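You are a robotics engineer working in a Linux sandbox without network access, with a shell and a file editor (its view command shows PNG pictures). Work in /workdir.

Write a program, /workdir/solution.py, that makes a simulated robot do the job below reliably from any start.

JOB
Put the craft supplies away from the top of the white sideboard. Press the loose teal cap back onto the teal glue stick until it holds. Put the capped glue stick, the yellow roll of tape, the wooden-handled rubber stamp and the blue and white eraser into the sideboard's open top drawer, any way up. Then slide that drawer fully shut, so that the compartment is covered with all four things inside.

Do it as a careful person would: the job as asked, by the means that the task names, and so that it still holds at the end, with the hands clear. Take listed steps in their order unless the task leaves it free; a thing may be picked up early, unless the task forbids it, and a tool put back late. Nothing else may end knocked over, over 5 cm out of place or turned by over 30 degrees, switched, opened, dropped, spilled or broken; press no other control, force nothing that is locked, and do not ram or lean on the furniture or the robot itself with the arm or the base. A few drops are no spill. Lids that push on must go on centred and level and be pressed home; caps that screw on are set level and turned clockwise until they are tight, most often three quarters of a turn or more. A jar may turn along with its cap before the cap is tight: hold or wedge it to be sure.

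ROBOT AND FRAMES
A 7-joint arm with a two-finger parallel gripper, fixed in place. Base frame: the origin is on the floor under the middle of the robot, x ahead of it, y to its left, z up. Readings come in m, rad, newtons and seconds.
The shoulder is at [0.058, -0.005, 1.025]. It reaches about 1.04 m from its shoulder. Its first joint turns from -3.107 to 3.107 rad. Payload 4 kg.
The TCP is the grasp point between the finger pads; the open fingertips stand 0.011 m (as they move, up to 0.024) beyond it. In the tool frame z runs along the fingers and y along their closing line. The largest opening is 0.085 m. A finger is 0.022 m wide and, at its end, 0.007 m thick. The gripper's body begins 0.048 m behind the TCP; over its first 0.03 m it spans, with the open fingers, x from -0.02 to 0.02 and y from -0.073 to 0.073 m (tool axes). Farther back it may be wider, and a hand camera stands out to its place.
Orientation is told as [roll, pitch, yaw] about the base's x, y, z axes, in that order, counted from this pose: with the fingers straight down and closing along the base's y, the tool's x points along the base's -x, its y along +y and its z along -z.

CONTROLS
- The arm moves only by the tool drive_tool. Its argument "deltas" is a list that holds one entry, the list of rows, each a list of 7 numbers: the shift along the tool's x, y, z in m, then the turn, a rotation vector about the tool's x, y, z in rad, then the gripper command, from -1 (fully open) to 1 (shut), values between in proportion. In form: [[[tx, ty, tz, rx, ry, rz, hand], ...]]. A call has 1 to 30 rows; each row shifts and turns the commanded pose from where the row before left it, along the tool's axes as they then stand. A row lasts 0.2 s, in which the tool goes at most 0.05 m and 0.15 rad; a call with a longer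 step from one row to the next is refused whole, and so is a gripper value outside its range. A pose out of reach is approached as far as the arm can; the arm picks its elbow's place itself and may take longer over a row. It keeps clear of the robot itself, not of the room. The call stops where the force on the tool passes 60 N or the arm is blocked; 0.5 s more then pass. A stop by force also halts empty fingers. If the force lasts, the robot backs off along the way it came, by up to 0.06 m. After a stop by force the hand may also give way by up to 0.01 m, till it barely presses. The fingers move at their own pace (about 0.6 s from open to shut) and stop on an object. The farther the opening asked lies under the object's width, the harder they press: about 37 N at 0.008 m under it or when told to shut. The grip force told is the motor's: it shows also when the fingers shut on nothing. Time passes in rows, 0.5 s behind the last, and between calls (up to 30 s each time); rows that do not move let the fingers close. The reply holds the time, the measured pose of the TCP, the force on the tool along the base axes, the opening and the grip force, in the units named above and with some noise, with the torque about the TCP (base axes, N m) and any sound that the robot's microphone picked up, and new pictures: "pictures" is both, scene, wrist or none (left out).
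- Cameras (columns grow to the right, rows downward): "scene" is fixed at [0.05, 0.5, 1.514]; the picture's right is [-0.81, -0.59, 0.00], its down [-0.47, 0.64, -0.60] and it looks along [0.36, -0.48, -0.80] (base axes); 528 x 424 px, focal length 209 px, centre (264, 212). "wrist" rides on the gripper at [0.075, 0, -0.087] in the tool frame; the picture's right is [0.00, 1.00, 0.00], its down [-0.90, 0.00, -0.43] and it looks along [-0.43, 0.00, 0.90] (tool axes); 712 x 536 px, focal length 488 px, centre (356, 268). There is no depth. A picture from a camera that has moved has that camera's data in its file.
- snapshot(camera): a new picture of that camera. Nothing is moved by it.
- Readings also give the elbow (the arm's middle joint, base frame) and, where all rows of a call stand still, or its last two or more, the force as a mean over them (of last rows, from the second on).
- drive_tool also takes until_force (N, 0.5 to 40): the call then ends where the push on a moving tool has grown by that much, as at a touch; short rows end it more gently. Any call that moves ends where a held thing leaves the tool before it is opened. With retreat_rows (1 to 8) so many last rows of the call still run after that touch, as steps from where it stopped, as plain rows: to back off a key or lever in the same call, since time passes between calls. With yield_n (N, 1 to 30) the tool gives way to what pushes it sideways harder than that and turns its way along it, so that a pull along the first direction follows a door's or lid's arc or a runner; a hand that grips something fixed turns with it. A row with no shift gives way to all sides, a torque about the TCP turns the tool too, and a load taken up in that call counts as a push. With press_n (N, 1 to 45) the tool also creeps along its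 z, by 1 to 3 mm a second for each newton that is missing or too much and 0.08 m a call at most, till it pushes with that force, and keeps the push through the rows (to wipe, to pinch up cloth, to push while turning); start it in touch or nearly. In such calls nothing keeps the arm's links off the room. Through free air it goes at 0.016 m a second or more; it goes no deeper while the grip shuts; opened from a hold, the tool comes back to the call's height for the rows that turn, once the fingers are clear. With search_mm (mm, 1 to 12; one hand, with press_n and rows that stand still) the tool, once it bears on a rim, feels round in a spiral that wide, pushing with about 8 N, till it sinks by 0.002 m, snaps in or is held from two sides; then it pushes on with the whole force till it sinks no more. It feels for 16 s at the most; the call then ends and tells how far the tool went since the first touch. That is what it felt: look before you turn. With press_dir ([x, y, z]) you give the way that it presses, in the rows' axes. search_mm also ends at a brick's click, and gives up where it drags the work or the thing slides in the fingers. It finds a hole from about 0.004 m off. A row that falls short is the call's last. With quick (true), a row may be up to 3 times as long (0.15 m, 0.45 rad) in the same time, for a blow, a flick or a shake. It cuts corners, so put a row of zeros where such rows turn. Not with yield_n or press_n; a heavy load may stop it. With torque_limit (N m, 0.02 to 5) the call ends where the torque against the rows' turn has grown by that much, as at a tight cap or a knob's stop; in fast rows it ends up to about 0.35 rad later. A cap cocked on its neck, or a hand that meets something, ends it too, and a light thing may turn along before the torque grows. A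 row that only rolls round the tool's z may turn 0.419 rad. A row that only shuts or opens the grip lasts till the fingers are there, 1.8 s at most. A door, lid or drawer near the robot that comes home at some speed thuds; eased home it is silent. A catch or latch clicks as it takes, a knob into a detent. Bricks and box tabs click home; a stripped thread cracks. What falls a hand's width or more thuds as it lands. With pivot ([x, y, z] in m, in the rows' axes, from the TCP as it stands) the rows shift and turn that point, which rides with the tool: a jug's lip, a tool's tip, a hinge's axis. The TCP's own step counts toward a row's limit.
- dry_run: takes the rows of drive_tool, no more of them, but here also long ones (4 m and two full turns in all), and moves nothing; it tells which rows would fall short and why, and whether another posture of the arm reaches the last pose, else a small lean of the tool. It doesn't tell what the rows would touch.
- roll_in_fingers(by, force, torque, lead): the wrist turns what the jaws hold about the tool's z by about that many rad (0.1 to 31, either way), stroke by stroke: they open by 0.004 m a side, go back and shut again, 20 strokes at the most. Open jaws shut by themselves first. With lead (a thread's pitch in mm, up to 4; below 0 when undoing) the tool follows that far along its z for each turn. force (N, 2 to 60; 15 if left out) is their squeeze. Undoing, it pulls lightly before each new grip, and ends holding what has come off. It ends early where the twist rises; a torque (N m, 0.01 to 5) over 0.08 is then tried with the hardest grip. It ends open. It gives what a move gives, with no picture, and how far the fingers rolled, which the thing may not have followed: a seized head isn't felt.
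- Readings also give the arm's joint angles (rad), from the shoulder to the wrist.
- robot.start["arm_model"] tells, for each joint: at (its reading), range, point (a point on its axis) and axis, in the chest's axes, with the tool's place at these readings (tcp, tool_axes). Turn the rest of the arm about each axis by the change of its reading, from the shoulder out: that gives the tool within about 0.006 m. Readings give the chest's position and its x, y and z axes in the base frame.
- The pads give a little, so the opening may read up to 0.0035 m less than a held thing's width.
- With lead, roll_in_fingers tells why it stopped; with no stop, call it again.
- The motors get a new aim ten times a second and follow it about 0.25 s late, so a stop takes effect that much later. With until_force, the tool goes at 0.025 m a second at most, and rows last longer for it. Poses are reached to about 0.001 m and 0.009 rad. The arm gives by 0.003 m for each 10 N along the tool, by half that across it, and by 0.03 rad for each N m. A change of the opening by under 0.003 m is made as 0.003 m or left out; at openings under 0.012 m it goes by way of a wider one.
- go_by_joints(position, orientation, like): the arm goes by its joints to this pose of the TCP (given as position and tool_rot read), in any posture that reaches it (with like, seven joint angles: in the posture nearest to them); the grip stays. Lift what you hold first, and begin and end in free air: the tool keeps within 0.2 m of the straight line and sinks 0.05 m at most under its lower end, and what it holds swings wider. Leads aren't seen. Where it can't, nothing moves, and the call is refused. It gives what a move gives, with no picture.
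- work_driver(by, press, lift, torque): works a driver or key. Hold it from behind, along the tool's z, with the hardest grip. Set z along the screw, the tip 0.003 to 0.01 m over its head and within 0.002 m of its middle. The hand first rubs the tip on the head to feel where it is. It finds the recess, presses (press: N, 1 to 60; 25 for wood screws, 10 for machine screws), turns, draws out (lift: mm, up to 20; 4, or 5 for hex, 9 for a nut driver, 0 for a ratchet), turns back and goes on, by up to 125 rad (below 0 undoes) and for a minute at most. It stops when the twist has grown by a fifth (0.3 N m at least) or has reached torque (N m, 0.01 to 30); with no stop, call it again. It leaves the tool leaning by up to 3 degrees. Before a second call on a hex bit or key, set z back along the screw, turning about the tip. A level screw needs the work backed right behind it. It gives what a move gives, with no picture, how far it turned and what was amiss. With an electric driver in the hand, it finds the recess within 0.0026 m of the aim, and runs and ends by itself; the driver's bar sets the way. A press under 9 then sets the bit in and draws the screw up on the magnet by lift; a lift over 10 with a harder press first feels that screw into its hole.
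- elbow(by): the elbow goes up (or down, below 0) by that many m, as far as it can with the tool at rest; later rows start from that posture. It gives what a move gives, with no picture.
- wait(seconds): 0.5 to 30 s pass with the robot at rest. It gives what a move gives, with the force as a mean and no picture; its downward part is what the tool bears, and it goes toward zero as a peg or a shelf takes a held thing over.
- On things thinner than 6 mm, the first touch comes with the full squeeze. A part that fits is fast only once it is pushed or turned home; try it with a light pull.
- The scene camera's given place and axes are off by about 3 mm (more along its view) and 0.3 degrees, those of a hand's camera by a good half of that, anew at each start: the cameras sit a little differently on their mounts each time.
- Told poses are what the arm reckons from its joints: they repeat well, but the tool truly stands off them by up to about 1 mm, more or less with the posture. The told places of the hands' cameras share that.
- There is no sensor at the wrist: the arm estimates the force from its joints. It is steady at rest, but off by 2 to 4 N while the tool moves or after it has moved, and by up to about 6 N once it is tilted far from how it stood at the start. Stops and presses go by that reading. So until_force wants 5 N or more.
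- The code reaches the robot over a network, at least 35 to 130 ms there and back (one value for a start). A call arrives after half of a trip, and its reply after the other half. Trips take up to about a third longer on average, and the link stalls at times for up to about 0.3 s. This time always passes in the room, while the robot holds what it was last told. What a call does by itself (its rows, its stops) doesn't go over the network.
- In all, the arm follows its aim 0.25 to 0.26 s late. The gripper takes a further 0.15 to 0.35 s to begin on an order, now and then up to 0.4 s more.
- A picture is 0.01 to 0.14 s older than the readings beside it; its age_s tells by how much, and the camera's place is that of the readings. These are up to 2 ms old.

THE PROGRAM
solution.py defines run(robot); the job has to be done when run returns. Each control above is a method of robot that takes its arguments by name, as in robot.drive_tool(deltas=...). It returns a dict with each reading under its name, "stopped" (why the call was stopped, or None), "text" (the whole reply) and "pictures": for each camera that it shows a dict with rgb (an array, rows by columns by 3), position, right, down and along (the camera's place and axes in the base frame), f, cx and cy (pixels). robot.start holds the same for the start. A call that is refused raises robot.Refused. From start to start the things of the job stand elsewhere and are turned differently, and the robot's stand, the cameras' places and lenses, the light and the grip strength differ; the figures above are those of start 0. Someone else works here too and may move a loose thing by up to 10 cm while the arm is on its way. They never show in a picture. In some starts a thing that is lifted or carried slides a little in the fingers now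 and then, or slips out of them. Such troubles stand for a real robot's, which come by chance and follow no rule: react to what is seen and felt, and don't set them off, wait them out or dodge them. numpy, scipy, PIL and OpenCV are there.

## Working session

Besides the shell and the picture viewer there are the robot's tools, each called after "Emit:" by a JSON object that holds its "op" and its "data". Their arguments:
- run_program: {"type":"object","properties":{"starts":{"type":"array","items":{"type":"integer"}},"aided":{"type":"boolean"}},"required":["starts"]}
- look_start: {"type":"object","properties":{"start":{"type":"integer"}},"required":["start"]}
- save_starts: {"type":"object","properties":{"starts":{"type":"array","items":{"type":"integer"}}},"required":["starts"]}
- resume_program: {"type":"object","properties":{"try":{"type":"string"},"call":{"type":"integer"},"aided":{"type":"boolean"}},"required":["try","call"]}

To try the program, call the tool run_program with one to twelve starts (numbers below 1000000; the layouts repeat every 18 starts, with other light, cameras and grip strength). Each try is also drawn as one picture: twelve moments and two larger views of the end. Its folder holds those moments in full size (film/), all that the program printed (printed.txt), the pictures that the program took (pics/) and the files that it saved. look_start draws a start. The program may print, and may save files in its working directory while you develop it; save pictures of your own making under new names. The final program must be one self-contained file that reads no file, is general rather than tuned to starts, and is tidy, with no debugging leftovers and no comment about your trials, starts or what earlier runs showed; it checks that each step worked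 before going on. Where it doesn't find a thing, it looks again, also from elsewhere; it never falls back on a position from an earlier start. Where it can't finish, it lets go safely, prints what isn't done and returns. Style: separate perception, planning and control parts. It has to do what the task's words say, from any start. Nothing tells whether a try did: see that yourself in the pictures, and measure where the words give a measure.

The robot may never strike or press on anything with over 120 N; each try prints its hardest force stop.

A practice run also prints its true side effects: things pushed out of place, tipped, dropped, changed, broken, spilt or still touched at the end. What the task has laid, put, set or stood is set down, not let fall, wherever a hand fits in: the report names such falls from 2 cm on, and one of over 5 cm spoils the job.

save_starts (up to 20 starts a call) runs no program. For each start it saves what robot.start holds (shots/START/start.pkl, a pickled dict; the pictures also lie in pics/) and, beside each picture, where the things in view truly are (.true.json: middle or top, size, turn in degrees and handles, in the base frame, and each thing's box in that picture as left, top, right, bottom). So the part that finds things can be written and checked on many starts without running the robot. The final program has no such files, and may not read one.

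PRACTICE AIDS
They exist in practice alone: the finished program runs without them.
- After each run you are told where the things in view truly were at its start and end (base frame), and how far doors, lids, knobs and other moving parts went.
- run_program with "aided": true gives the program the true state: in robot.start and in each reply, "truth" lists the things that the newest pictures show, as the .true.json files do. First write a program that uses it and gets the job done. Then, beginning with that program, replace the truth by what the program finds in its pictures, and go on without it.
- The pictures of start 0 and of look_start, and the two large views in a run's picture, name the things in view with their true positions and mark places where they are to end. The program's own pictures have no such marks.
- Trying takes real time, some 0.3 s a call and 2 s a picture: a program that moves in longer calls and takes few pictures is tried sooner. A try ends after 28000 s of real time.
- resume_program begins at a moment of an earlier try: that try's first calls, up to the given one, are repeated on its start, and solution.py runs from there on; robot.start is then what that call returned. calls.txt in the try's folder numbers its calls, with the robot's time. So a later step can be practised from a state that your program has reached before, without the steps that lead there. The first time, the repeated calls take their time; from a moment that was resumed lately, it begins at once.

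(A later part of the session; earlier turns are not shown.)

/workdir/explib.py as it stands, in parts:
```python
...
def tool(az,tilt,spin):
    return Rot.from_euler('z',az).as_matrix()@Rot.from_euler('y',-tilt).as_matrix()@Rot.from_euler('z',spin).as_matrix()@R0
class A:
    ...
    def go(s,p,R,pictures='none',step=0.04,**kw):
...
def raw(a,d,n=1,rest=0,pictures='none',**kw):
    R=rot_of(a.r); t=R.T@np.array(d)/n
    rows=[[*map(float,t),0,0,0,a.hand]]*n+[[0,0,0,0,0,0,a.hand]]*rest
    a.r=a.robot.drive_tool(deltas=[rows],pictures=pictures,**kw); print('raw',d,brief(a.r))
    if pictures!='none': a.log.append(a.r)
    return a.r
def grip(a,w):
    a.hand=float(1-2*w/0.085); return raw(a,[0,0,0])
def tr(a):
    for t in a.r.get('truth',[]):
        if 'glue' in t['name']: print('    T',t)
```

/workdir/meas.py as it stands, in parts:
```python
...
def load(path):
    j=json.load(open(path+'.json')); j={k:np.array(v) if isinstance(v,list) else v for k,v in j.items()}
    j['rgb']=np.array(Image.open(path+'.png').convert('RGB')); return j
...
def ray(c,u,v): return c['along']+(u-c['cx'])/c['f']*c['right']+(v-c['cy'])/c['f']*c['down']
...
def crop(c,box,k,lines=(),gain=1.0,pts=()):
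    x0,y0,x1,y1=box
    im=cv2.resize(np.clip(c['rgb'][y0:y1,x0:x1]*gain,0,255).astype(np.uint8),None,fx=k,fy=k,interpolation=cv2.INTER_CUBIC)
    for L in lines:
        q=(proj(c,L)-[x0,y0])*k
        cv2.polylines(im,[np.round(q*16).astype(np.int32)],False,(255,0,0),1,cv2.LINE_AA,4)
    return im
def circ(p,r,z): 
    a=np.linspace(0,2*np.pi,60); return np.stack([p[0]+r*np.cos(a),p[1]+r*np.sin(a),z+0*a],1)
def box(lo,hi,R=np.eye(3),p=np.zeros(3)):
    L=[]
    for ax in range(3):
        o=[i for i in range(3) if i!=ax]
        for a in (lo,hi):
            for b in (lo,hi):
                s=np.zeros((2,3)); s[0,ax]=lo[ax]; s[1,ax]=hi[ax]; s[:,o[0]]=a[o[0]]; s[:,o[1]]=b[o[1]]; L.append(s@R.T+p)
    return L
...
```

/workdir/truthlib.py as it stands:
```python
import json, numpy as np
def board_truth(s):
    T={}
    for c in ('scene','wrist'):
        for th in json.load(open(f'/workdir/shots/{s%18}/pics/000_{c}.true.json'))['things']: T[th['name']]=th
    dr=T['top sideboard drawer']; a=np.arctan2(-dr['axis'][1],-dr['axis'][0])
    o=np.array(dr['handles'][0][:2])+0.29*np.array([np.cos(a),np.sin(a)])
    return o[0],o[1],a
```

Emit:
{"op": "resume_program", "data": {"try": "runs/005_start2", "call": 28, "aided": true}}

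```text
start 2: the program ran to its end; ended at 58 s after 5 calls; force stops 0; side effects: none; picture: runs/006_start2/film.png
truly, at the start (base frame, m): glue stick middle [0.686, 0.237, 0.842], turned -101.0 degrees; washi tape roll middle [0.897, 0.041, 0.807], turned -6.0 degrees; top sideboard drawer inside top [0.58, 0.27, 0.576], turned -90.0 degrees; rubber stamp middle [0.81, -0.151, 0.839], turned 100.0 degrees; eraser middle [0.722, 0.092, 0.806], turned 46.0 degrees; top sideboard drawer middle [0.518, 0.27, 0.628], slid to 0.28 (shut 0.0, open 0.348); glue stick cap middle [0.73, 0.157, 0.812], turned 0.0 degrees
truly, at the end (base frame, m): glue stick middle [0.687, 0.235, 0.842], turned -101.0 degrees; top sideboard drawer inside top [0.58, 0.27, 0.576], turned -90.0 degrees; rubber stamp middle [0.81, -0.151, 0.839], turned 100.0 degrees; eraser middle [0.722, 0.092, 0.806], turned 46.0 degrees; top sideboard drawer middle [0.518, 0.27, 0.628], slid to 0.28 (shut 0.0, open 0.348); glue stick cap middle [0.687, 0.235, 0.88], turned -1.0 degrees; kitchen scale tare button middle [0.712, 0.392, 0.819], slid to -0.0 (shut 0.0, open 0.002); kitchen scale middle [0.798, 0.447, 0.809], turned -90.0 degrees; measuring jug middle [0.968, 0.237, 0.872], turned -60.0 degrees; art brush middle [0.972, 0.05, 0.924], turned 94.0 degrees; art brush middle [0.983, 0.057, 0.926], turned 98.0 degrees; sponge middle [0.728, -0.11, 0.816]; art brush middle [1.0, 0.052, 0.926], turned 50.0 degrees; tall glass middle [0.986, 0.035, 0.875], turned 0.0 degrees; water mister middle [1.008, 0.447, 0.912], turned -90.0 degrees; water mister trigger middle [1.008, 0.478, 0.98], turned to -0.0 degrees (shut 0.0, open 20.0)
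truly, parts that move: top sideboard drawer slides from 0 (shut) to 348 (open) mm: 280 at the start, 280 to 280 on the way, 280 at the end; kitchen scale tare button slides from 0 (shut) to 2 (open) mm: -0 at the start, -0 to -0 on the way, -0 at the end; Advent journal cover turns from 0 (shut) to 175 (open) degrees: -0 at the start, -0 to -0 on the way, -0 at the end; water mister trigger turns from 0 (shut) to 20 (open) degrees: -0 at the start, -0 to -0 on the way, -0 at the end
sition': [0.6797, 0.2357, 0.9022], 'tool_rot': [-0.012, 0.363, -3.062], 'wrist_force': [1.1, -1.1, 6.1], 'mean force': [0.09, -0.22, 6.52], 'torque': [0.14, -0.21, 0.15], 'grip_width': 0.0255, 'grasp_force': 22.4, 'the tool went since the first touch': [-0.0027, 0.0002, 0.0]}
time: 53.5
position: [0.6797, 0.2357, 0.9022]
tool_rot: [-0.012, 0.363, -3.062]
wrist_force: [1.1, -1.1, 6.1]
mean force: [0.09, -0.22, 6.52]
torque: [0.14, -0.21, 0.15]
grip_width: 0.0255
grasp_force: 22.4
joint angles: [0.194, 0.77, -0.407, 1.321, 0.559, 0.808, -0.695]
elbow: [0.347, 0.05, 1.3291]
joints allow a turn about the tool's z of: [3.316, -4.014]
the tool went since the first touch: [-0.0027, 0.0002, 0.0]
chest position: [-0.0002, -0.0001, 1.0248]
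chest axes: [[1.0, 0.0, 0.0002], [0.0, 1.0, 0.0001], [-0.0002, -0.0001, 1.0]]
    T {'name': 'glue stick', 'centre': [0.685, 0.237, 0.842], 'size': [0.025, 0.025, 0.084], 'yaw': -101.0, 'tilt': 3, 'foot_top_z': [0.8, 0.885]}
    T {'name': 'glue stick cap', 'centre': [0.684, 0.237, 0.888], 'size': [0.026, 0.026, 0.024], 'yaw': 1.0, 'tilt': 1, 'foot_top_z': [0.875, 0.9]}
raw [0, 0, 0] {'stopped': None, 'time': 54.6, 'position': [0.6797, 0.2356, 0.9022], 'tool_rot': [-0.012, 0.363, -3.062], 'wrist_force': [1.2, -1.2, 5.9], 'mean force': [1.3, -1.24, 5.93], 'torque': [0.17, -0.18, 0.15], 'grip_width': 0.0255, 'grasp_force': 22.6}
    T {'name': 'glue stick', 'centre': [0.685, 0.237, 0.842], 'size': [0.025, 0.025, 0.084], 'yaw': -101.0, 'tilt': 3, 'foot_top_z': [0.8, 0.885]}
    T {'name': 'glue stick cap', 'centre': [0.684, 0.236, 0.888], 'size': [0.026, 0.026, 0.024], 'yaw': 1.0, 'tilt': 1, 'foot_top_z': [0.875, 0.9]}
raw [0, 0, 0] {'stopped': None, 'time': 56.2, 'position': [0.6797, 0.2356, 0.9017], 'tool_rot': [-0.012, 0.365, -3.062], 'wrist_force': [1.0, -0.5, -2.0], 'mean force': [0.92, -0.72, -1.65], 'torque': [-0.09, -0.06, 0.13], 'grip_width': 0.0449, 'grasp_force': 0.0}
raw [0, 0, 0.04] {'stopped': None, 'time': 57.5, 'position': [0.6787, 0.2351, 0.936], 'tool_rot': [-0.007, 0.347, -3.049], 'wrist_force': [-0.7, 0.8, -1.9], 'mean force': [-0.54, 0.74, -1.75], 'torque': [-0.27, -0.32, -0.01], 'grip_width': 0.0449, 'grasp_force': 0.0}
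    T {'name': 'glue stick', 'centre': [0.687, 0.235, 0.842], 'size': [0.025, 0.025, 0.084], 'yaw': -101.0, 'tilt': 0, 'foot_top_z': [0.8, 0.883]}
    T {'name': 'glue stick cap', 'centre': [0.687, 0.235, 0.88], 'size': [0.026, 0.026, 0.024], 'yaw': -1.0, 'tilt': 0, 'foot_top_z': [0.868, 0.892]}
```

```bash
cd /workdir; cat runs/006_start2/calls.txt | tail -7; cat > solution.py <<'E'
import sys; sys.path.insert(0,'/workdir')
from explib import *
def run(robot):
    a=A(robot); a.hand=float(1-2*0.045/0.085)
    R=tool(0.1,0.35,np.pi); z=R[:,2]
    g=np.array([0.687,0.235,0.883])-z*0.012
    a.go(g+[0,0,0.01],R); a.go(g,R); a.go(g,R)
    grip(a,0.0); raw(a,[0,0,0],2,0,'wrist'); tr(a)
    for i in range(12):
        r=raw(a,[0,0,-0.0015],1,2); tr(a)
        if abs(r['wrist_force'][2])>30: break
    raw(a,[0,0,0.018],4,2); tr(a)
    raw(a,[0,0,0.03],4,2,'both'); tr(a)
    raw(a,[-0.16,0,0.0],8,2,'both'); tr(a)
    raw(a,[0,0,-0.22],10,2,'both'); tr(a)
    r=raw(a,[0,0,-0.06],12,0,'both',until_force=5); tr(a); print(r['text'])
    grip(a,0.05); raw(a,[0,0,0.25],8,2,'both'); tr(a)
    grip(a,0)
    R=tool(0.3,0.2,np.pi)
    a.go(np.array([0.32,0.24,0.92]),R,'both');a.go(np.array([0.33,0.24,0.74]),R,'both')
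    raw(a,[0.06,0,0],6,0,until_force=8)
    for i in range(4): raw(a,[0.04,0,0],5,2)
    a.go(np.array(a.r['position'])+[-0.03,0,0],tool(0.3,0.75,np.pi),'both',step=0.01)
    for i in range(8):
        r=raw(a,[0.03,0,0],6,0,until_force=20)
        if r['stopped']: break
    print(r['text'])
    raw(a,[-0.1,0,0.05],6,2,'both')
E
```

```text
27 33.8 s drive_tool
28 34.5 s drive_tool
29 36.3 s drive_tool
30 53.5 s drive_tool
31 54.6 s drive_tool
32 56.2 s drive_tool
33 57.5 s drive_tool
```

Emit:
{"op": "resume_program", "data": {"try": "runs/006_start2", "call": 33, "aided": true}}

```text
start 2: the program ran to its end; ended at 120 s after 38 calls; force stops 0; side effects: none; picture: runs/007_start2/film.png
truly, at the start (base frame, m): glue stick middle [0.686, 0.237, 0.842], turned -101.0 degrees; washi tape roll middle [0.897, 0.041, 0.807], turned -6.0 degrees; top sideboard drawer inside top [0.58, 0.27, 0.576], turned -90.0 degrees; rubber stamp middle [0.81, -0.151, 0.839], turned 100.0 degrees; eraser middle [0.722, 0.092, 0.806], turned 46.0 degrees; top sideboard drawer middle [0.518, 0.27, 0.628], slid to 0.28 (shut 0.0, open 0.348); glue stick cap middle [0.73, 0.157, 0.812], turned 0.0 degrees
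truly, at the end (base frame, m): washi tape roll middle [0.897, 0.041, 0.807], turned -6.0 degrees; rubber stamp middle [0.81, -0.151, 0.839], turned 100.0 degrees; eraser middle [0.722, 0.092, 0.806], turned 46.0 degrees; top sideboard drawer middle [0.798, 0.27, 0.628], slid to -0.0 (shut 0.0, open 0.348); kitchen scale middle [0.798, 0.447, 0.809], turned -90.0 degrees; sponge middle [0.728, -0.11, 0.816]; measuring jug middle [0.968, 0.237, 0.872], turned -60.0 degrees
truly, parts that move: top sideboard drawer slides from 0 (shut) to 348 (open) mm: 280 at the start, -0 to 280 on the way, -0 at the end; kitchen scale tare button slides from 0 (shut) to 2 (open) mm: -0 at the start, -0 to -0 on the way, -0 at the end; water mister trigger turns from 0 (shut) to 20 (open) degrees: -0 at the start, -0 to -0 on the way, -0 at the end; middle sideboard drawer slides from 0 (shut) to 348 (open) mm: 0 at the start, 0 to 0 on the way, 0 at the end
: 16.8}
raw [0.04, 0, 0] {'stopped': None, 'time': 106.8, 'position': [0.549, 0.2406, 0.7401], 'tool_rot': [-0.004, 0.201, -2.845], 'wrist_force': [-2.1, -1.6, 0.6], 'mean force': [-2.38, -1.74, 0.56], 'torque': [-0.14, -0.21, -0.04], 'grip_width': 0.0, 'grasp_force': 16.3}
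go [0.519  0.2406 0.7401] -> [0.52, 0.2409, 0.7392] roterr 0.0025 None [1.201, 1.126, 0.838, 2.307, 0.37, -0.84, -1.058] 109.9
raw [0.03, 0, 0] {'stopped': None, 'time': 111.7, 'position': [0.5486, 0.2413, 0.7389], 'tool_rot': [0.002, 0.747, -2.838], 'wrist_force': [-4.2, -1.1, -2.5], 'torque': [0.11, -0.32, 0.04], 'grip_width': 0.0, 'grasp_force': 16.5}
raw [0.03, 0, 0] {'stopped': None, 'time': 113.5, 'position': [0.578, 0.2413, 0.739], 'tool_rot': [0.002, 0.747, -2.838], 'wrist_force': [-3.5, -0.1, -0.9], 'torque': [-0.23, -0.07, -0.02], 'grip_width': 0.0, 'grasp_force': 16.2}
raw [0.03, 0, 0] {'stopped': None, 'time': 115.2, 'position': [0.6087, 0.2414, 0.7392], 'tool_rot': [0.002, 0.745, -2.838], 'wrist_force': [-4.1, 0.5, -2.2], 'torque': [-0.1, -0.06, 0.15], 'grip_width': 0.0, 'grasp_force': 16.0}
raw [0.03, 0, 0] {'stopped': "stopped in row 6: the force on the tool changed by as much as was asked; the commanded pose now lies on the row's line, as far along as the tool got", 'time': 117.2, 'position': [0.6263, 0.2403, 0.7402], 'tool_rot': [0.0, 0.745, -2.838], 'wrist_force': [-1.8, -0.7, -0.9], 'torque': [-0.04, 0.03, 0.19], 'grip_width': 0.0, 'grasp_force': 16.5, 'heard': 'click', 'stopped in row 6': "the force on the tool changed by as much as was asked; the commanded pose now lies on the row's line, as far along as the tool got"}
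time: 117.2
position: [0.6263, 0.2403, 0.7402]
tool_rot: [0.0, 0.745, -2.838]
wrist_force: [-1.8, -0.7, -0.9]
torque: [-0.04, 0.03, 0.19]
grip_width: 0.0
grasp_force: 16.5
joint angles: [0.984, 1.107, 0.799, 2.007, 0.579, -0.674, -1.131]
elbow: [0.2758, 0.3109, 1.209]
joints allow a turn about the tool's z of: [5.236, -5.585]
chest position: [0.0, 0.0, 1.0248]
chest axes: [[1.0, 0.0, 0.0001], [0.0, 1.0, 0.0], [-0.0001, 0.0, 1.0]]
heard: click
stopped in row 6: the force on the tool changed by as much as was asked; the commanded pose now lies on the row's line, as far along as the tool got
raw [-0.1, 0, 0.05] {'stopped': None, 'time': 120.2, 'position': [0.5277, 0.2421, 0.7896], 'tool_rot': [0.0, 0.745, -2.838], 'wrist_force': [0.4, -0.3, -0.6], 'mean force': [0.01, -0.48, -0.34], 'torque': [-0.12, -0.01, 0.12], 'grip_width': 0.0, 'grasp_force': 16.3}
```

```bash
cd /workdir; cat > short.sh <<'E'
sed -e "s/'stopped': None, //; s/'size': \[[^]]*\], //; s/'name': //; s/'mean force': \[[^]]*\], //; s/'time'/t/; s/'position'/p/; s/'tool_rot'/r/; s/'wrist_force'/F/; s/'grip_width'/w/; s/'grasp_force'/g/; s/'foot_top_z'//; s/'centre'//; s/'torque': \[[^]]*\], //; s/the force on the tool changed by as much as was asked; the commanded pose now lies on the row's line, as far along as the tool got/F/g" $1
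E
sh short.sh runs/007_start2/printed.txt | grep -v "^[a-z_ ]*:" | awk '/glue stick.,/{next} {print}' | head -60| cut -c1-220; P=runs/007_start2/pics; ls $P | grep wrist.png | tr '\n' ' '
```

```text
go [0.6829 0.2346 0.9043] -> [0.683, 0.2346, 0.9047] roterr 0.005 None [0.197, 0.778, -0.405, 1.288, 0.546, 0.841, -0.654] 58.3
go [0.6829 0.2346 0.8943] -> [0.6823, 0.2341, 0.8933] roterr 0.0027 None [0.199, 0.789, -0.394, 1.307, 0.553, 0.815, -0.667] 59.1
go [0.6829 0.2346 0.8943] -> [0.6836, 0.2341, 0.8948] roterr 0.0045 None [0.195, 0.791, -0.398, 1.299, 0.546, 0.82, -0.663] 59.8
raw [0, 0, 0] {t: 61.0, p: [0.6833, 0.2344, 0.8947], r: [-0.003, 0.349, -3.046], F: [1.5, -1.0, 0.1], w: 0.026, g: 23.2}
raw [0, 0, 0] {t: 62.0, p: [0.6833, 0.2344, 0.8947], r: [-0.003, 0.349, -3.046], F: [1.5, -1.0, 0.1], w: 0.026, g: 22.8}
    T {'glue stick cap', : [0.687, 0.235, 0.88], 'yaw': -1.0, 'tilt': 1, : [0.868, 0.892]}
raw [0, 0, -0.0015] {t: 63.1, p: [0.6833, 0.2344, 0.8945], r: [-0.004, 0.351, -3.045], F: [1.0, -1.1, 1.8], w: 0.026, g: 23.1}
    T {'glue stick cap', : [0.687, 0.235, 0.88], 'yaw': -1.0, 'tilt': 1, : [0.868, 0.892]}
raw [0, 0, -0.0015] {t: 64.3, p: [0.6837, 0.2346, 0.8944], r: [-0.004, 0.353, -3.045], F: [0.5, -1.1, 4.4], w: 0.026, g: 23.0}
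    T {'glue stick cap', : [0.687, 0.235, 0.88], 'yaw': -1.0, 'tilt': 1, : [0.868, 0.892]}
raw [0, 0, -0.0015] {t: 65.4, p: [0.6837, 0.2346, 0.8943], r: [-0.004, 0.354, -3.046], F: [0.4, -1.8, 5.9], w: 0.0255, g: 22.9}
    T {'glue stick cap', : [0.687, 0.235, 0.88], 'yaw': -1.0, 'tilt': 1, : [0.868, 0.892]}
raw [0, 0, -0.0015] {t: 66.6, p: [0.6843, 0.2347, 0.8941], r: [-0.005, 0.356, -3.047], F: [0.3, -2.1, 7.6], w: 0.0255, g: 22.4}
    T {'glue stick cap', : [0.688, 0.236, 0.88], 'yaw': -1.0, 'tilt': 1, : [0.867, 0.892]}
raw [0, 0, -0.0015] {t: 67.7, p: [0.6844, 0.2348, 0.894], r: [-0.005, 0.358, -3.047], F: [0.3, -2.2, 8.9], w: 0.0255, g: 22.2}
    T {'glue stick cap', : [0.688, 0.236, 0.88], 'yaw': -1.0, 'tilt': 1, : [0.867, 0.892]}
raw [0, 0, -0.0015] {t: 68.9, p: [0.6843, 0.2344, 0.8931], r: [-0.003, 0.358, -3.047], F: [0.4, -2.0, 9.4], w: 0.0255, g: 22.6, 'heard': 'snap'}
    T {'glue stick cap', : [0.688, 0.235, 0.879], 'yaw': -1.0, 'tilt': 1, : [0.867, 0.891]}
raw [0, 0, -0.0015] {t: 70.1, p: [0.6845, 0.2345, 0.8931], r: [-0.005, 0.358, -3.047], F: [-0.1, -1.9, 11.7], w: 0.0255, g: 22.7}
    T {'glue stick cap', : [0.688, 0.235, 0.879], 'yaw': 0.0, 'tilt': 0, : [0.867, 0.891]}
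raw [0, 0, -0.0015] {t: 71.2, p: [0.6848, 0.2347, 0.8931], r: [-0.006, 0.359, -3.047], F: [-0.2, -1.9, 12.7], w: 0.0255, g: 22.7}
    T {'glue stick cap', : [0.689, 0.236, 0.879], 'yaw': 0.0, 'tilt': 1, : [0.867, 0.891]}
raw [0, 0, -0.0015] {t: 72.4, p: [0.6848, 0.2347, 0.893], r: [-0.005, 0.363, -3.047], F: [0.0, -1.9, 14.8], w: 0.0255, g: 22.9}
    T {'glue stick cap', : [0.689, 0.236, 0.879], 'yaw': 0.0, 'tilt': 0, : [0.867, 0.891]}
raw [0, 0, -0.0015] {t: 73.5, p: [0.6851, 0.2348, 0.8927], r: [-0.005, 0.363, -3.047], F: [-0.1, -1.8, 15.9], w: 0.0255, g: 22.5}
    T {'glue stick cap', : [0.689, 0.236, 0.879], 'yaw': 0.0, 'tilt': 0, : [0.867, 0.891]}
raw [0, 0, -0.0015] {t: 74.7, p: [0.6857, 0.2352, 0.8927], r: [-0.007, 0.367, -3.047], F: [-0.9, -1.6, 17.9], w: 0.0255, g: 22.7}
    T {'glue stick cap', : [0.69, 0.236, 0.879], 'yaw': 0.0, 'tilt': 1, : [0.866, 0.891]}
raw [0, 0, -0.0015] {t: 75.8, p: [0.6859, 0.2352, 0.8926], r: [-0.007, 0.37, -3.047], F: [-0.8, -1.6, 18.8], w: 0.0255, g: 22.3}
    T {'glue stick cap', : [0.69, 0.236, 0.879], 'yaw': 0.0, 'tilt': 1, : [0.866, 0.891]}
raw [0, 0, 0.018] {t: 77.6, p: [0.6837, 0.2339, 0.8946], r: [-0.003, 0.349, -3.046], F: [1.1, 0.3, -0.2], w: 0.0255, g: 23.1}
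    T {'glue stick cap', : [0.687, 0.235, 0.881], 'yaw': 1.0, 'tilt': 1, : [0.868, 0.893]}
raw [0, 0, 0.03] {t: 79.3, p: [0.6836, 0.2342, 0.9242], r: [-0.003, 0.349, -3.046], F: [1.7, -2.0, -2.6], w: 0.0255, g: 22.5}
    T {'glue stick cap', : [0.687, 0.235, 0.91], 'yaw': 1.0, 'tilt': 1, : [0.898, 0.922]}
raw [-0.16, 0, 0.0] {t: 81.9, p: [0.5238, 0.2338, 0.9239], r: [-0.003, 0.349, -3.046], F: [-0.4, -0.5, -2.0], w: 0.0255, g: 22.6}
    T {'glue stick cap', : [0.528, 0.234, 0.91], 'yaw': 1.0, 'tilt': 1, : [0.898, 0.922]}
raw [0, 0, -0.22] {t: 84.9, p: [0.5246, 0.2338, 0.7044], r: [-0.003, 0.351, -3.046], F: [-0.6, -1.0, -0.7], w: 0.0255, g: 23.2}
    T {'glue stick cap', : [0.528, 0.234, 0.691], 'yaw': 1.0, 'tilt': 1, : [0.678, 0.703]}
raw [0, 0, -0.06] {'stopped': "stopped in row 10: F", t: 87.4, p: [0.5251, 0.235, 0.6685], r: [-0.005, 0.351, -3.046], F: [0.1, -0.2, 1.9], w: 0.0255, g: 22.9, 'stopped in row 10': "F"}
    T {'glue stick cap', : [0.528, 0.236, 0.654], 'yaw': 1.0, 'tilt': 1, : [0.642, 0.667]}
joints allow a turn about the tool's z of: [4.014, -5.76]
stopped in row 10: F
raw [0, 0, 0] {t: 88.6, p: [0.5248, 0.2336, 0.6683], r: [-0.005, 0.351, -3.046], F: [-0.6, 0.4, 0.7], w: 0.0499, g: 0.1}
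raw [0, 0, 0.25] {t: 91.1, p: [0.5247, 0.2337, 0.9177], r: [-0.005, 0.351, -3.046], F: [0.1, -2.1, -0.7], w: 0.0499, g: 0.0}
    T {'glue stick cap', : [0.527, 0.234, 0.654], 'yaw': 1.0, 'tilt': 0, : [0.642, 0.666]}
raw [0, 0, 0] {t: 92.3, p: [0.5247, 0.2337, 0.9175], r: [-0.005, 0.349, -3.046], F: [0.1, -2.0, -0.7], w: 0.0, g: 17.0}
go [0.32 0.24 0.92] -> [0.3197, 0.2405, 0.9201] roterr 0.0046 None [0.349, 0.216, -0.567, 2.142, 0.37, 0.682, -0.869] 94.2
go [0.33 0.24 0.74] -> [0.3297, 0.2405, 0.74] roterr 0.0047 None [0.97, 0.675, 0.22, 2.332, 1.004, -0.049, -1.511] 95.9
raw [0.06, 0, 0] {t: 99.0, p: [0.3883, 0.2406, 0.7402], r: [-0.002, 0.201, -2.843], F: [-4.0, -1.4, -1.2], w: 0.0, g: 17.0}
raw [0.04, 0, 0] {t: 100.9, p: [0.4292, 0.2406, 0.7402], r: [-0.004, 0.201, -2.845], F: [-3.9, -0.9, -0.5], w: 0.0, g: 16.8}
raw [0.04, 0, 0] {t: 102.9, p: [0.4684, 0.2405, 0.74], r: [-0.002, 0.201, -2.845], F: [-5.8, -1.1, 0.2], w: 0.0, g: 16.3}
raw [0.04, 0, 0] {t: 104.8, p: [0.509, 0.2403, 0.7403], r: [-0.004, 0.201, -2.845], F: [-2.7, -0.4, 1.1], w: 0.0, g: 16.8}
raw [0.04, 0, 0] {t: 106.8, p: [0.549, 0.2406, 0.7401], r: [-0.004, 0.201, -2.845], F: [-2.1, -1.6, 0.6], w: 0.0, g: 16.3}
go [0.519  0.2406 0.7401] -> [0.52, 0.2409, 0.7392] roterr 0.0025 None [1.201, 1.126, 0.838, 2.307, 0.37, -0.84, -1.058] 109.9
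raw [0.03, 0, 0] {t: 111.7, p: [0.5486, 0.2413, 0.7389], r: [0.002, 0.747, -2.838], F: [-4.2, -1.1, -2.5], w: 0.0, g: 16.5}
raw [0.03, 0, 0] {t: 113.5, p: [0.578, 0.2413, 0.739], r: [0.002, 0.747, -2.838], F: [-3.5, -0.1, -0.9], w: 0.0, g: 16.2}
raw [0.03, 0, 0] {t: 115.2, p: [0.6087, 0.2414, 0.7392], r: [0.002, 0.745, -2.838], F: [-4.1, 0.5, -2.2], w: 0.0, g: 16.0}
raw [0.03, 0, 0] {'stopped': "stopped in row 6: F", t: 117.2, p: [0.6263, 0.2403, 0.7402], r: [0.0, 0.745, -2.838], F: [-1.8, -0.7, -0.9], w: 0.0, g: 16.5, 'heard': 'click', 'stopped in row 6': "F"}
joints allow a turn about the tool's z of: [5.236, -5.585]
stopped in row 6: F
043_wrist.png 048_wrist.png 065_wrist.png 066_wrist.png 067_wrist.png 068_wrist.png 070_wrist.png 072_wrist.png 073_wrist.png 080_wrist.png 086_wrist.png 
```

View /workdir/runs/007_start2/film.png

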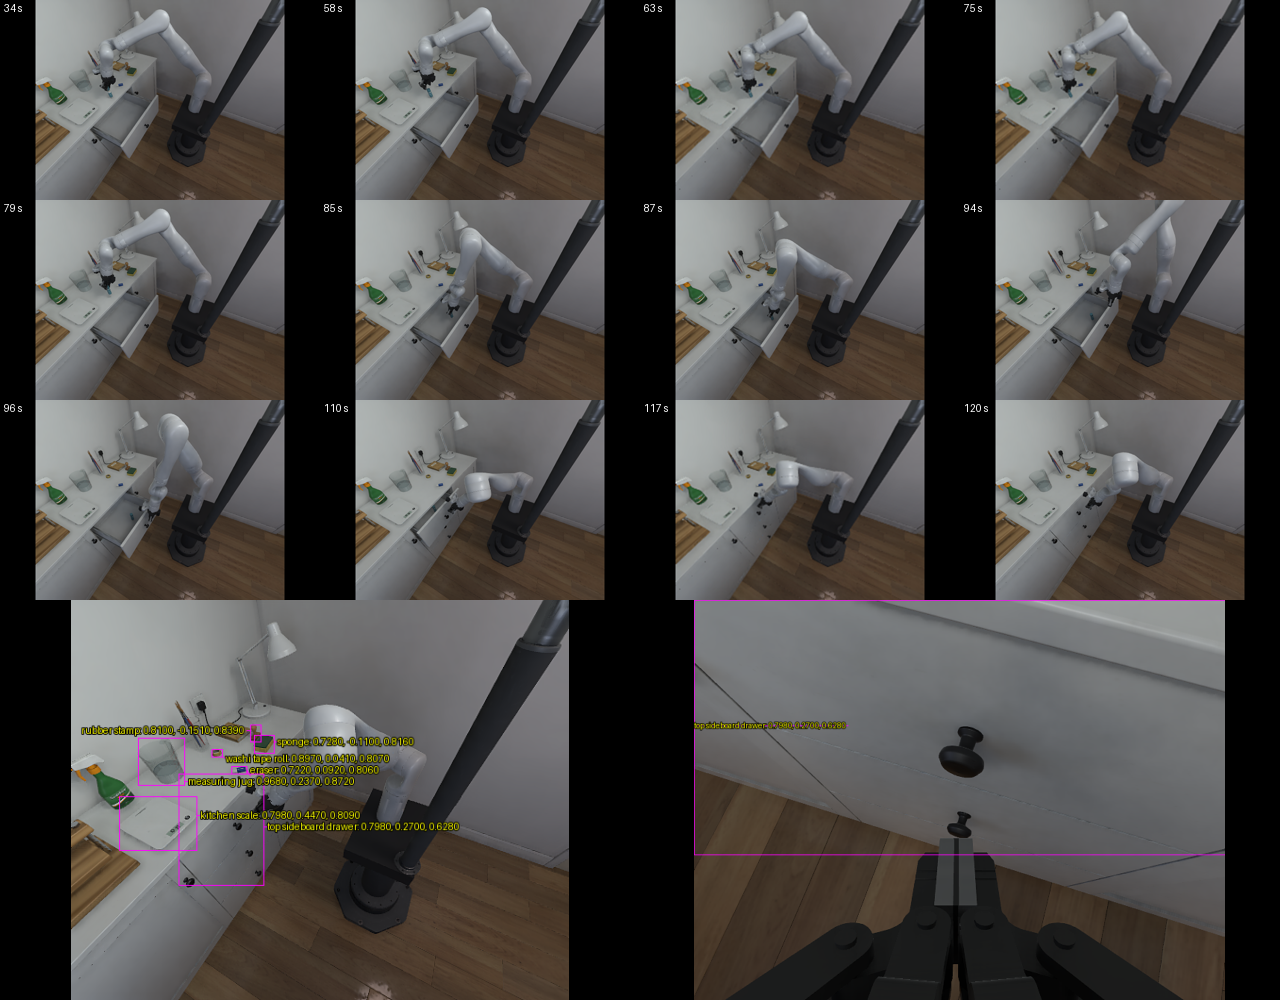

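```bash
cd /workdir; python3 - <<'E'
from meas import *
from truthlib import *
def S(s):
    x,y,a=board_truth(s); R=np.array([[np.cos(a),-np.sin(a),0],[np.sin(a),np.cos(a),0],[0,0,1]]); return R,np.array([x,y,0])
def tri(obs):
    A=np.zeros((3,3));b=np.zeros(3)
    for s,c,u,v in obs:
        R,O=S(s); r=R.T@ray(c,u,v);r/=np.linalg.norm(r);M=np.eye(3)-np.outer(r,r);A+=M;b+=M@(R.T@(c['position']-O))
    return np.linalg.solve(A,b).round(4)
sc=lambda s: load(f'shots/{s}/pics/000_scene')
print('lamp shade rim centre',tri([(7,sc(7),952-528,155),(1,sc(1),992-528,180),(6,sc(6),313,140),(13,sc(13),927-528,147),(0,sc(0),254,66)]))
print('lamp top',tri([(7,sc(7),961-528,123),(1,sc(1),1008-528,148),(6,sc(6),318,115),(13,sc(13),935-528,114),(0,sc(0),247,37)]))
def model(s,op=0.28):
    R,O=S(s); f=0.012-op
    L=box([f,-.24,.55],[f+.018,.24,.77],R,O)+box([0,-.745,.78],[.45,.745,.8],R,O)+box([f+.032,-.202,.576],[f+.391,.202,.576],R,O)+box([0.03,-.73,0],[.45,.73,.78],R,O)
    for v in(-.222,.222): L.append(np.array([[f+.018,v,.725],[0.03,v,.725]])@R.T+O)
    for p in([f-.015,0,.66],[-.003,.276,.66],[-.003,-.276,.66]): L.append(circ(R@p+O,.015,.66))
    L.append(np.array([[-1,-.85,0],[.45,-.85,0],[.45,-.85,1.2]])@R.T+O)
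    return L
W=lambda s: load(f'shots/{s}/pics/000_wrist')
a=[crop(W(s),(0,0,712,536),0.9,[l for l in model(s) if ((l-W(s)['position'])@W(s)['along']).min()>0.02],1.7) for s in (3,7,8,15)]
b=[crop(sc(s),(80,80,436,348),1.8,[l for l in model(s) if ((l-sc(s)['position'])@sc(s)['along']).min()>0.02],1.7) for s in (7,11)]
Image.fromarray(np.vstack([np.hstack([i[:480,:640] for i in r]) for r in (a[:2]+b[:1],a[2:]+b[1:])])).save('v/a.png')
E
```

```text
lamp shade rim centre [ 0.1117 -0.6389  1.1435]
lamp top [ 0.1474 -0.6415  1.2472]
```

View /workdir/v/a.png

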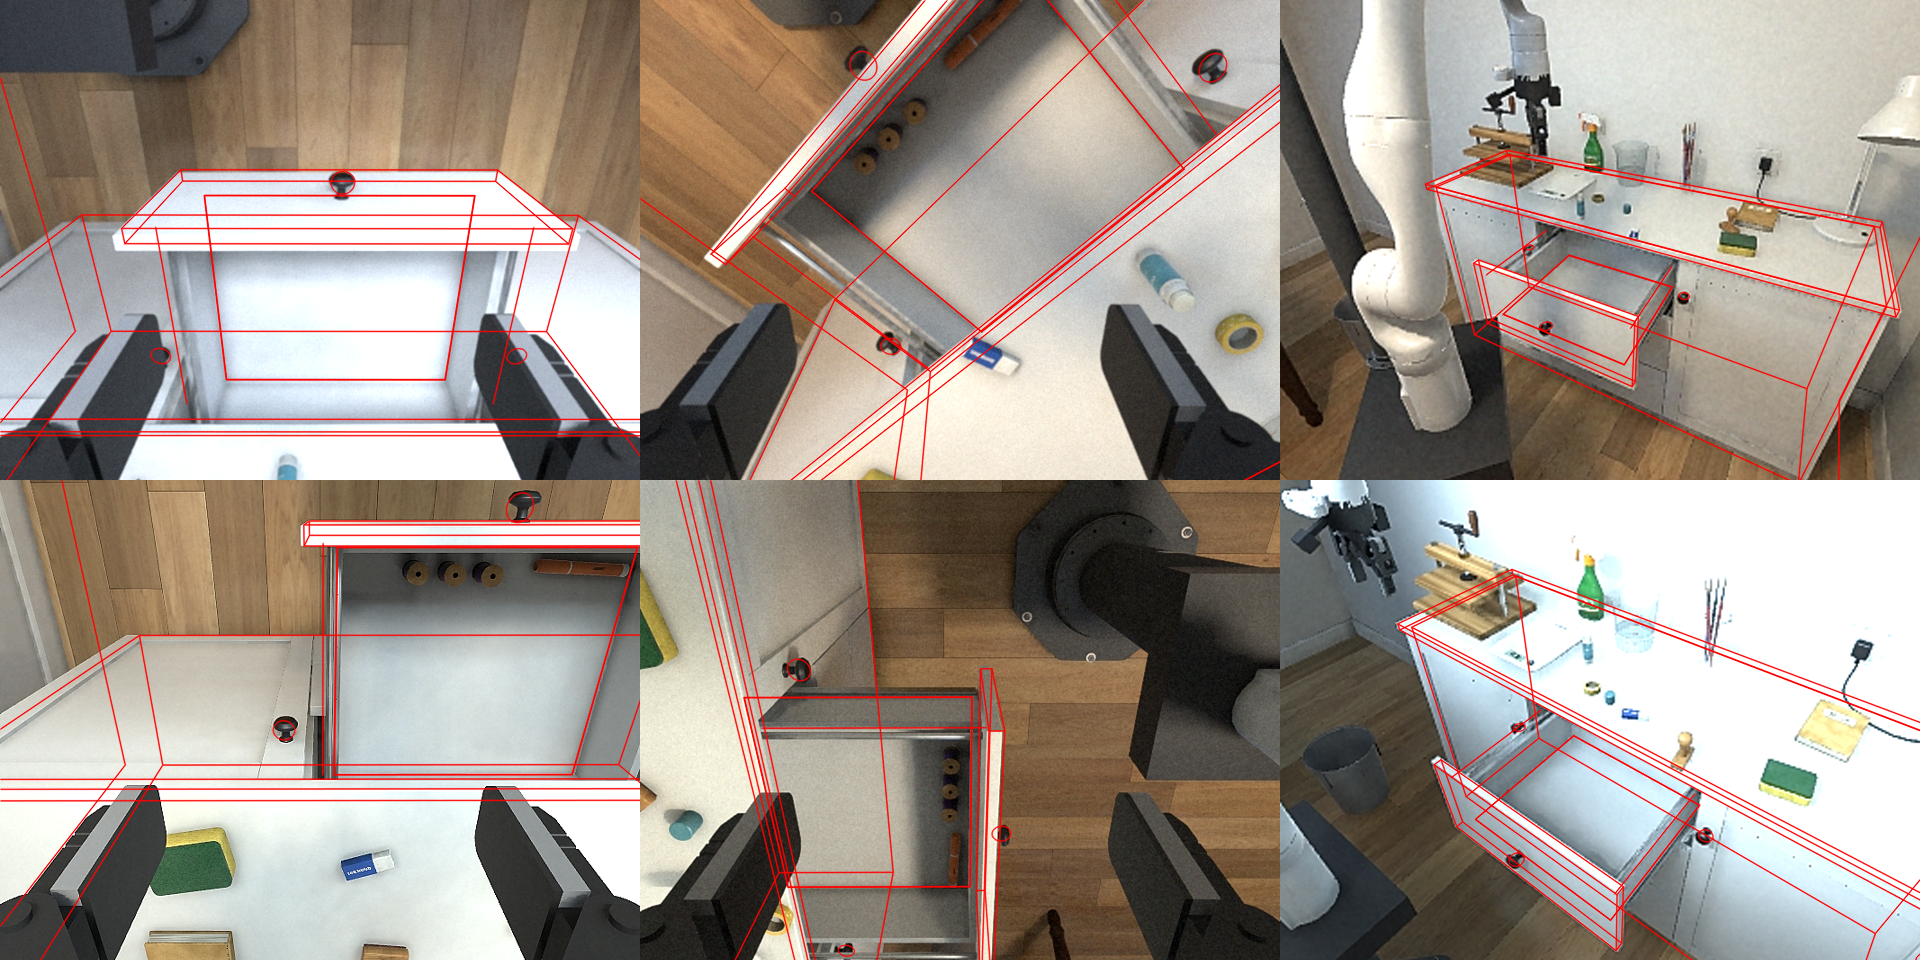

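```bash
mkdir -p /workdir/src; cd /workdir; cat > t_coarse.py <<'E'
import pickle, time, sys, numpy as np, cv2
from scipy.optimize import minimize
from truthlib import board_truth
class View:
    def __init__(s,p):
        s.rgb=np.asarray(p['rgb'],np.float32); s.origin=np.array(p['position'],float)
        s.axes=np.array([p['right'],p['down'],p['along']],float); s.f=p['f']; s.centre=np.array([p['cx'],p['cy']])-.5
        L=np.log(cv2.GaussianBlur(s.rgb,(0,0),0.8)+6)
        ch=np.dstack([L[...,0]-L[...,1],L[...,2]-L[...,1]]); s.light=s.rgb.mean(2)
        c=ch[::4,::4].reshape(-1,2); l=s.light[::4,::4].ravel()
        ok=np.linalg.norm(c,axis=1)<0.3; ok&=l>=np.percentile(l[ok],75)
        s.white=np.median(c[ok],0); s.level=np.median(l[ok]); s.ch=ch-s.white
    def rays(s,px): return np.c_[(px-s.centre)/s.f,np.ones(len(px))]@s.axes
def hit(o,d,lo,hi):
    t0=(lo-o)/d; t1=(hi-o)/d
    return np.maximum(np.minimum(t0,t1).max(-1),0)<np.maximum(t0,t1).min(-1)
def samples(views,step):
    O=[];D=[];W=[]
    for v in views:
        k=int(round(step*v.rgb.shape[1]/528))
        warm=v.ch[...,0]-v.ch[...,1]
        wood=np.clip((warm-0.15)/0.2,0,1); white=(1-wood)*np.clip(v.light/v.level*6-1.2,0,1)
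        m=cv2.blur(np.dstack([wood,white]),(k,k))[k//2::k,k//2::k]
        g=np.stack(np.meshgrid(np.arange(k//2,v.rgb.shape[1],k),np.arange(k//2,v.rgb.shape[0],k)),-1).reshape(-1,2)
        d=v.rays(g); ok=d[:,2]<-0.05
        D.append(d[ok]);O.append(np.tile(v.origin,(ok.sum(),1)));W.append(m.reshape(-1,2)[ok])
    return np.vstack(O).astype(np.float32),np.vstack(D).astype(np.float32),np.vstack(W)
def scorer(views,step):
    O,D,W=samples(views,step)
    on_furn=0.5*W[:,1]-1.5*W[:,0]; on_floor=W[:,0]-0.8*W[:,1]
    def score(a,u,v,op):
        c,s=np.cos(a),np.sin(a); R=np.array([[c,-s,0],[s,c,0],[0,0,1]],np.float32)
        o=O@R+np.array([u,v,0],np.float32); d=D@R+np.float32(1e-9)
        body=hit(o,d,np.float32([0.015,-.745,0]),np.float32([.45,.745,.8]))
        dr=hit(o,d,np.float32([0.012-op,-.235,.55]),np.float32([.1,.235,.77]))
        g=o-d*(o[:,2]/d[:,2])[:,None]; t=o-d*((o[:,2]-.8)/d[:,2])[:,None]
        top=(t[:,0]>0.06)&(np.abs(t[:,1])<.745)
        floor=(g[:,0]<.45)&(g[:,0]>-1.3)&(np.abs(g[:,1])<.9)
        return float(np.where(body|dr,np.where(top&body,0.5*W[:,1]-.3*W[:,0],on_furn),np.where(floor,on_floor,0)).sum())/len(O)
    return score
def coarse(views):
    f=scorer(views,16)
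    G=[(a,u,v,0.24) for a in np.radians(np.arange(-120,121,10)) for u in(-.5,-.6,-.7,-.8) for v in np.arange(-.6,.61,.1)]
    S=np.array([f(*g) for g in G]); f=scorer(views,8); out=[]
    for i in np.argsort(-S)[:5]:
        x=np.array(G[i]); r=minimize(lambda x:-f(*x),x,method='Nelder-Mead',options=dict(initial_simplex=np.vstack([x,x+np.diag([.08,.05,.06,.05])]),xatol=.003,fatol=1e-3,maxfev=150))
        out.append((r.fun,r.x))
    out.sort(key=lambda o:o[0]); return out
if __name__=='__main__':
  for s in map(int,sys.argv[1:]):
    d=pickle.load(open(f'shots/{s}/start.pkl','rb')); V=[View(p) for p in d['pictures'].values()]
    x,y,a=board_truth(s); u=-(x*np.cos(a)+y*np.sin(a)); v=-(-x*np.sin(a)+y*np.cos(a))
    t=time.time(); o=coarse(V)
    print(s,f'{time.time()-t:.1f}s',[ (round(-f,3),((q-[a,u,v,.28])*[57.3,1e3,1e3,1e3]).round(0).tolist()) for f,q in o[:2]], V[0].white.round(2),V[1].white.round(2))
E
python3 t_coarse.py $(seq 0 17)
```

```text
0 0.9s [(np.float64(0.321), [-0.0, -13.0, -9.0, 9.0]), (np.float64(0.32), [1.0, -20.0, 65.0, -245.0])] [-0.03  0.02] [0. 0.]
1 0.7s [(np.float64(0.288), [3.0, 1.0, 43.0, -12.0]), (np.float64(0.288), [3.0, 7.0, 44.0, -18.0])] [-0.07 -0.01] [ 0.02 -0.06]
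2 0.9s [(np.float64(0.372), [-1.0, -13.0, -19.0, 12.0]), (np.float64(0.371), [-1.0, -16.0, -19.0, 14.0])] [-0.04 -0.  ] [-0.06  0.01]
3 1.0s [(np.float64(0.44), [0.0, -23.0, 1.0, 24.0]), (np.float64(0.44), [0.0, -20.0, 9.0, 19.0])] [-0.04  0.02] [-0.05  0.05]
4 0.9s [(np.float64(0.293), [-3.0, 1.0, -45.0, 12.0]), (np.float64(0.292), [-3.0, 2.0, -48.0, 11.0])] [-0.05  0.01] [-0.04  0.  ]
5 0.7s [(np.float64(0.344), [-2.0, -19.0, -37.0, 24.0]), (np.float64(0.344), [2.0, 3.0, -9.0, 1.0])] [-0.04 -0.03] [-0.08  0.01]
6 0.8s [(np.float64(0.264), [-1.0, -18.0, -9.0, 20.0]), (np.float64(0.26), [1.0, -44.0, 8.0, 42.0])] [-0.01  0.02] [-0.04  0.04]
7 0.8s [(np.float64(0.33), [-2.0, -16.0, -67.0, 16.0]), (np.float64(0.329), [-3.0, -22.0, -77.0, 22.0])] [ 0.01 -0.05] [ 0.03 -0.07]
8 0.9s [(np.float64(0.328), [-1.0, -17.0, -8.0, 15.0]), (np.float64(0.326), [-1.0, -5.0, -27.0, 8.0])] [-0.05  0.02] [-0.03 -0.03]
9 0.9s [(np.float64(0.346), [1.0, -0.0, 15.0, -6.0]), (np.float64(0.334), [3.0, 3.0, 67.0, -98.0])] [-0.02 -0.02] [-0.04 -0.01]
10 0.8s [(np.float64(0.366), [0.0, -12.0, 33.0, -3.0]), (np.float64(0.364), [3.0, 20.0, 39.0, -15.0])] [-0.07  0.06] [-0.06  0.07]
11 0.9s [(np.float64(0.325), [1.0, -21.0, 14.0, 18.0]), (np.float64(0.324), [0.0, -14.0, 9.0, 8.0])] [-0.11  0.05] [-0.11  0.07]
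12 0.9s [(np.float64(0.366), [-25.0, 105.0, -964.0, -93.0]), (np.float64(0.365), [-21.0, 94.0, -1000.0, -197.0])] [-0.07  0.04] [-0.05  0.03]
13 0.8s [(np.float64(0.369), [-0.0, -45.0, 37.0, 35.0]), (np.float64(0.368), [0.0, -34.0, 24.0, 34.0])] [-0.02  0.02] [-0.02 -0.  ]
14 0.9s [(np.float64(0.441), [-1.0, 0.0, -14.0, 8.0]), (np.float64(0.441), [-2.0, 8.0, -18.0, 3.0])] [-0.02 -0.02] [-0.08  0.02]
15 0.8s [(np.float64(0.309), [-1.0, -18.0, -40.0, 20.0]), (np.float64(0.309), [-6.0, 2.0, -84.0, 20.0])] [ 0.01 -0.06] [ 0.02 -0.09]
16 0.8s [(np.float64(0.298), [2.0, -37.0, 50.0, 30.0]), (np.float64(0.298), [3.0, -26.0, 60.0, 20.0])] [-0.07  0.01] [-0.03  0.  ]
17 0.8s [(np.float64(0.409), [-20.0, 312.0, -349.0, -181.0]), (np.float64(0.406), [-18.0, 164.0, -316.0, -63.0])] [-0.05  0.03] [ 0.   -0.02]
```

```bash
cd /workdir; cat > src/a_head.py <<'E'
"""Cap the glue stick, put the craft supplies into the open drawer and slide it shut.

The file has five parts: geometry and models, perception, planning, control, and the job.
Lengths are in metres and angles in radians, in the robot's base frame unless noted.
"""
import itertools
from dataclasses import dataclass, field

import cv2
import numpy as np
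from scipy.optimize import least_squares, minimize
from scipy.spatial.transform import Rotation

# ======================================================================================
# Geometry and models
# ======================================================================================

UP = np.array([0.0, 0.0, 1.0])
FINGERS_DOWN = np.diag([1.0, -1.0, -1.0])


class Trouble(Exception):
    """A step could not be done."""


def turn(axis, angle):
    """Rotation matrix about axis 0, 1 or 2."""
    i, j = (axis + 1) % 3, (axis + 2) % 3
    matrix = np.eye(3)
    matrix[i, i] = matrix[j, j] = np.cos(angle)
    matrix[j, i], matrix[i, j] = np.sin(angle), -np.sin(angle)
    return matrix


def wrap(angle):
    return (angle + np.pi) % (2 * np.pi) - np.pi


def ramp(value, zero, one):
    return np.clip((value - zero) / (one - zero), 0.0, 1.0)


def attitude(yaw, pitch, roll=0.0):
    """Tool axes. Yaw is the side that the camera is on; pitch leans the fingers that way."""
    return turn(2, yaw) @ turn(1, -pitch) @ turn(0, roll) @ FINGERS_DOWN


def attitude_angles(axes):
    yaw, pitch, roll = Rotation.from_matrix(axes @ FINGERS_DOWN).as_euler("ZYX")
    return np.array([yaw, -pitch, roll])


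@dataclass
class Pose:
    """A frame: its origin p, and its axes as the columns of R."""
    p: np.ndarray
    R: np.ndarray

    def outer(self, points):
        return np.asarray(points) @ self.R.T + self.p

    def inner(self, points):
        return (np.asarray(points) - self.p) @ self.R

    def shifted(self, by):
        return Pose(self.p + by, self.R)

    def __matmul__(self, other):
        return Pose(self.outer(other.p), self.R @ other.R)

    def inverse(self):
        return Pose(-self.p @ self.R, self.R.T)


def corners(low, high):
    return np.array(list(itertools.product(*zip(low, high))), float)


def ring(radius, z, count=28):
    angle = np.arange(count) * 2 * np.pi / count
    return np.c_[radius * np.cos(angle), radius * np.sin(angle), np.full(count, z)]


def lathe(*profile):
    """Points of a round convex body, from (radius, height) pairs."""
    return np.vstack([ring(radius, z) for radius, z in profile])
E
cat > collect.py <<'E'
import sys, pickle
exec(open('/workdir/src/a_head.py').read())
SH=np.array([0.058,-0.005,1.025])
def pose_of(r): return Pose(np.array(r['position']),Rotation.from_euler('xyz',r['tool_rot']).as_matrix()@np.diag([-1.,1,-1]))
def az(p): return np.arctan2(p[1]-SH[1],p[0]-SH[0])
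class Arm:
    def __init__(s,robot): s.robot=robot; s.r=robot.start; s.aim=pose_of(s.r); s.hand=-1.; s.log=[('start',s.r)]
    def send(s,poses,tag=None,pics='wrist'):
        rows=[]
        for q in poses:
            d=s.aim.inverse()@q; rows.append([*map(float,d.p),*map(float,Rotation.from_matrix(d.R).as_rotvec()),s.hand]); s.aim=q
        if tag: rows+=[[0.]*6+[s.hand]]*2
        for i in range(0,len(rows),30):
            s.r=s.robot.drive_tool(deltas=[rows[i:i+30]],pictures=pics if tag and i+30>=len(rows) else 'none')
        e=np.linalg.norm(pose_of(s.r).p-s.aim.p)
        print(tag,s.r['stopped'],round(e,4),s.r['joint angles'],s.r['elbow'])
        if e>0.004: s.aim=pose_of(s.r)
        if tag: s.log.append((tag,s.r))
    def go(s,q,tag=None,pics='wrist'):
        a0=attitude_angles(s.aim.R);a1=attitude_angles(q.R)
        a0[0]=az(s.aim.p)+wrap(a0[0]-az(s.aim.p));a1[0]=az(q.p)+wrap(a1[0]-az(q.p))
        n=int(max(1,np.ceil(np.linalg.norm(q.p-s.aim.p)/.04),np.ceil(np.abs(a1-a0).sum()/.13))); p0=s.aim.p
        s.send([Pose(p0+(q.p-p0)*t,attitude(*(a0+(a1-a0)*t))) for t in np.arange(1,n+1)/n],tag,pics)
def run(robot):
    a=Arm(robot); T={t['name']:t for t in robot.start['truth']}
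    w=robot.start['pictures']['wrist']; cam=a.aim.inverse()@Pose(np.array(w['position']),np.array([w['right'],w['down'],w['along']]).T)
    dr=T['top sideboard drawer']; h=np.arctan2(-dr['axis'][1],-dr['axis'][0]); R=turn(2,h)
    B=Pose(np.array([*dr['handles'][0][:2],0])+R@[.29,0,0],R)
    q7=robot.start['joint angles'][6]
    for k in range(2):
        p=a.aim; n=12
        a.send([Pose(p.p,turn(2,-q7/2*t)@p.R) for t in np.arange(1,n+1)/n],'spin','both' if k else 'wrist')
    def look(target,yaw,pitch,d):
        R=attitude(yaw,pitch); eye=target-R@cam.R[:,2]*d; return Pose(eye-R@cam.p,R)
    def see():
        for t in a.r['truth']: T[t['name']]=t
    a.go(look(B.outer([-.12,0,.75]),h+0.5*wrap(az(B.outer([-.12,0,0]))-h),0.55,0.5),'drawer'); see()
    for v in (0.15,-0.08,-0.31):
        t=B.outer([.09,v,.8]); a.go(look(t,h+0.5*wrap(az(t)-h),0.7,0.42),'top'); see()
    for n in ('glue stick cap','glue stick','washi tape roll','rubber stamp','eraser'):
        if n not in T: print('missing',n); continue
        c=np.array(T[n]['centre']); r=np.hypot(*(c-SH)[:2]); pitch=0.35 if r<0.76 else 0.6 if r<0.82 else 0.8
        a.go(Pose(np.array([*c[:2],0.93]),attitude(az(c),pitch)),n); see()
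    pickle.dump(a.log,open('log.pkl','wb'))
E
cp collect.py solution.py
```

```text
(no output)
```

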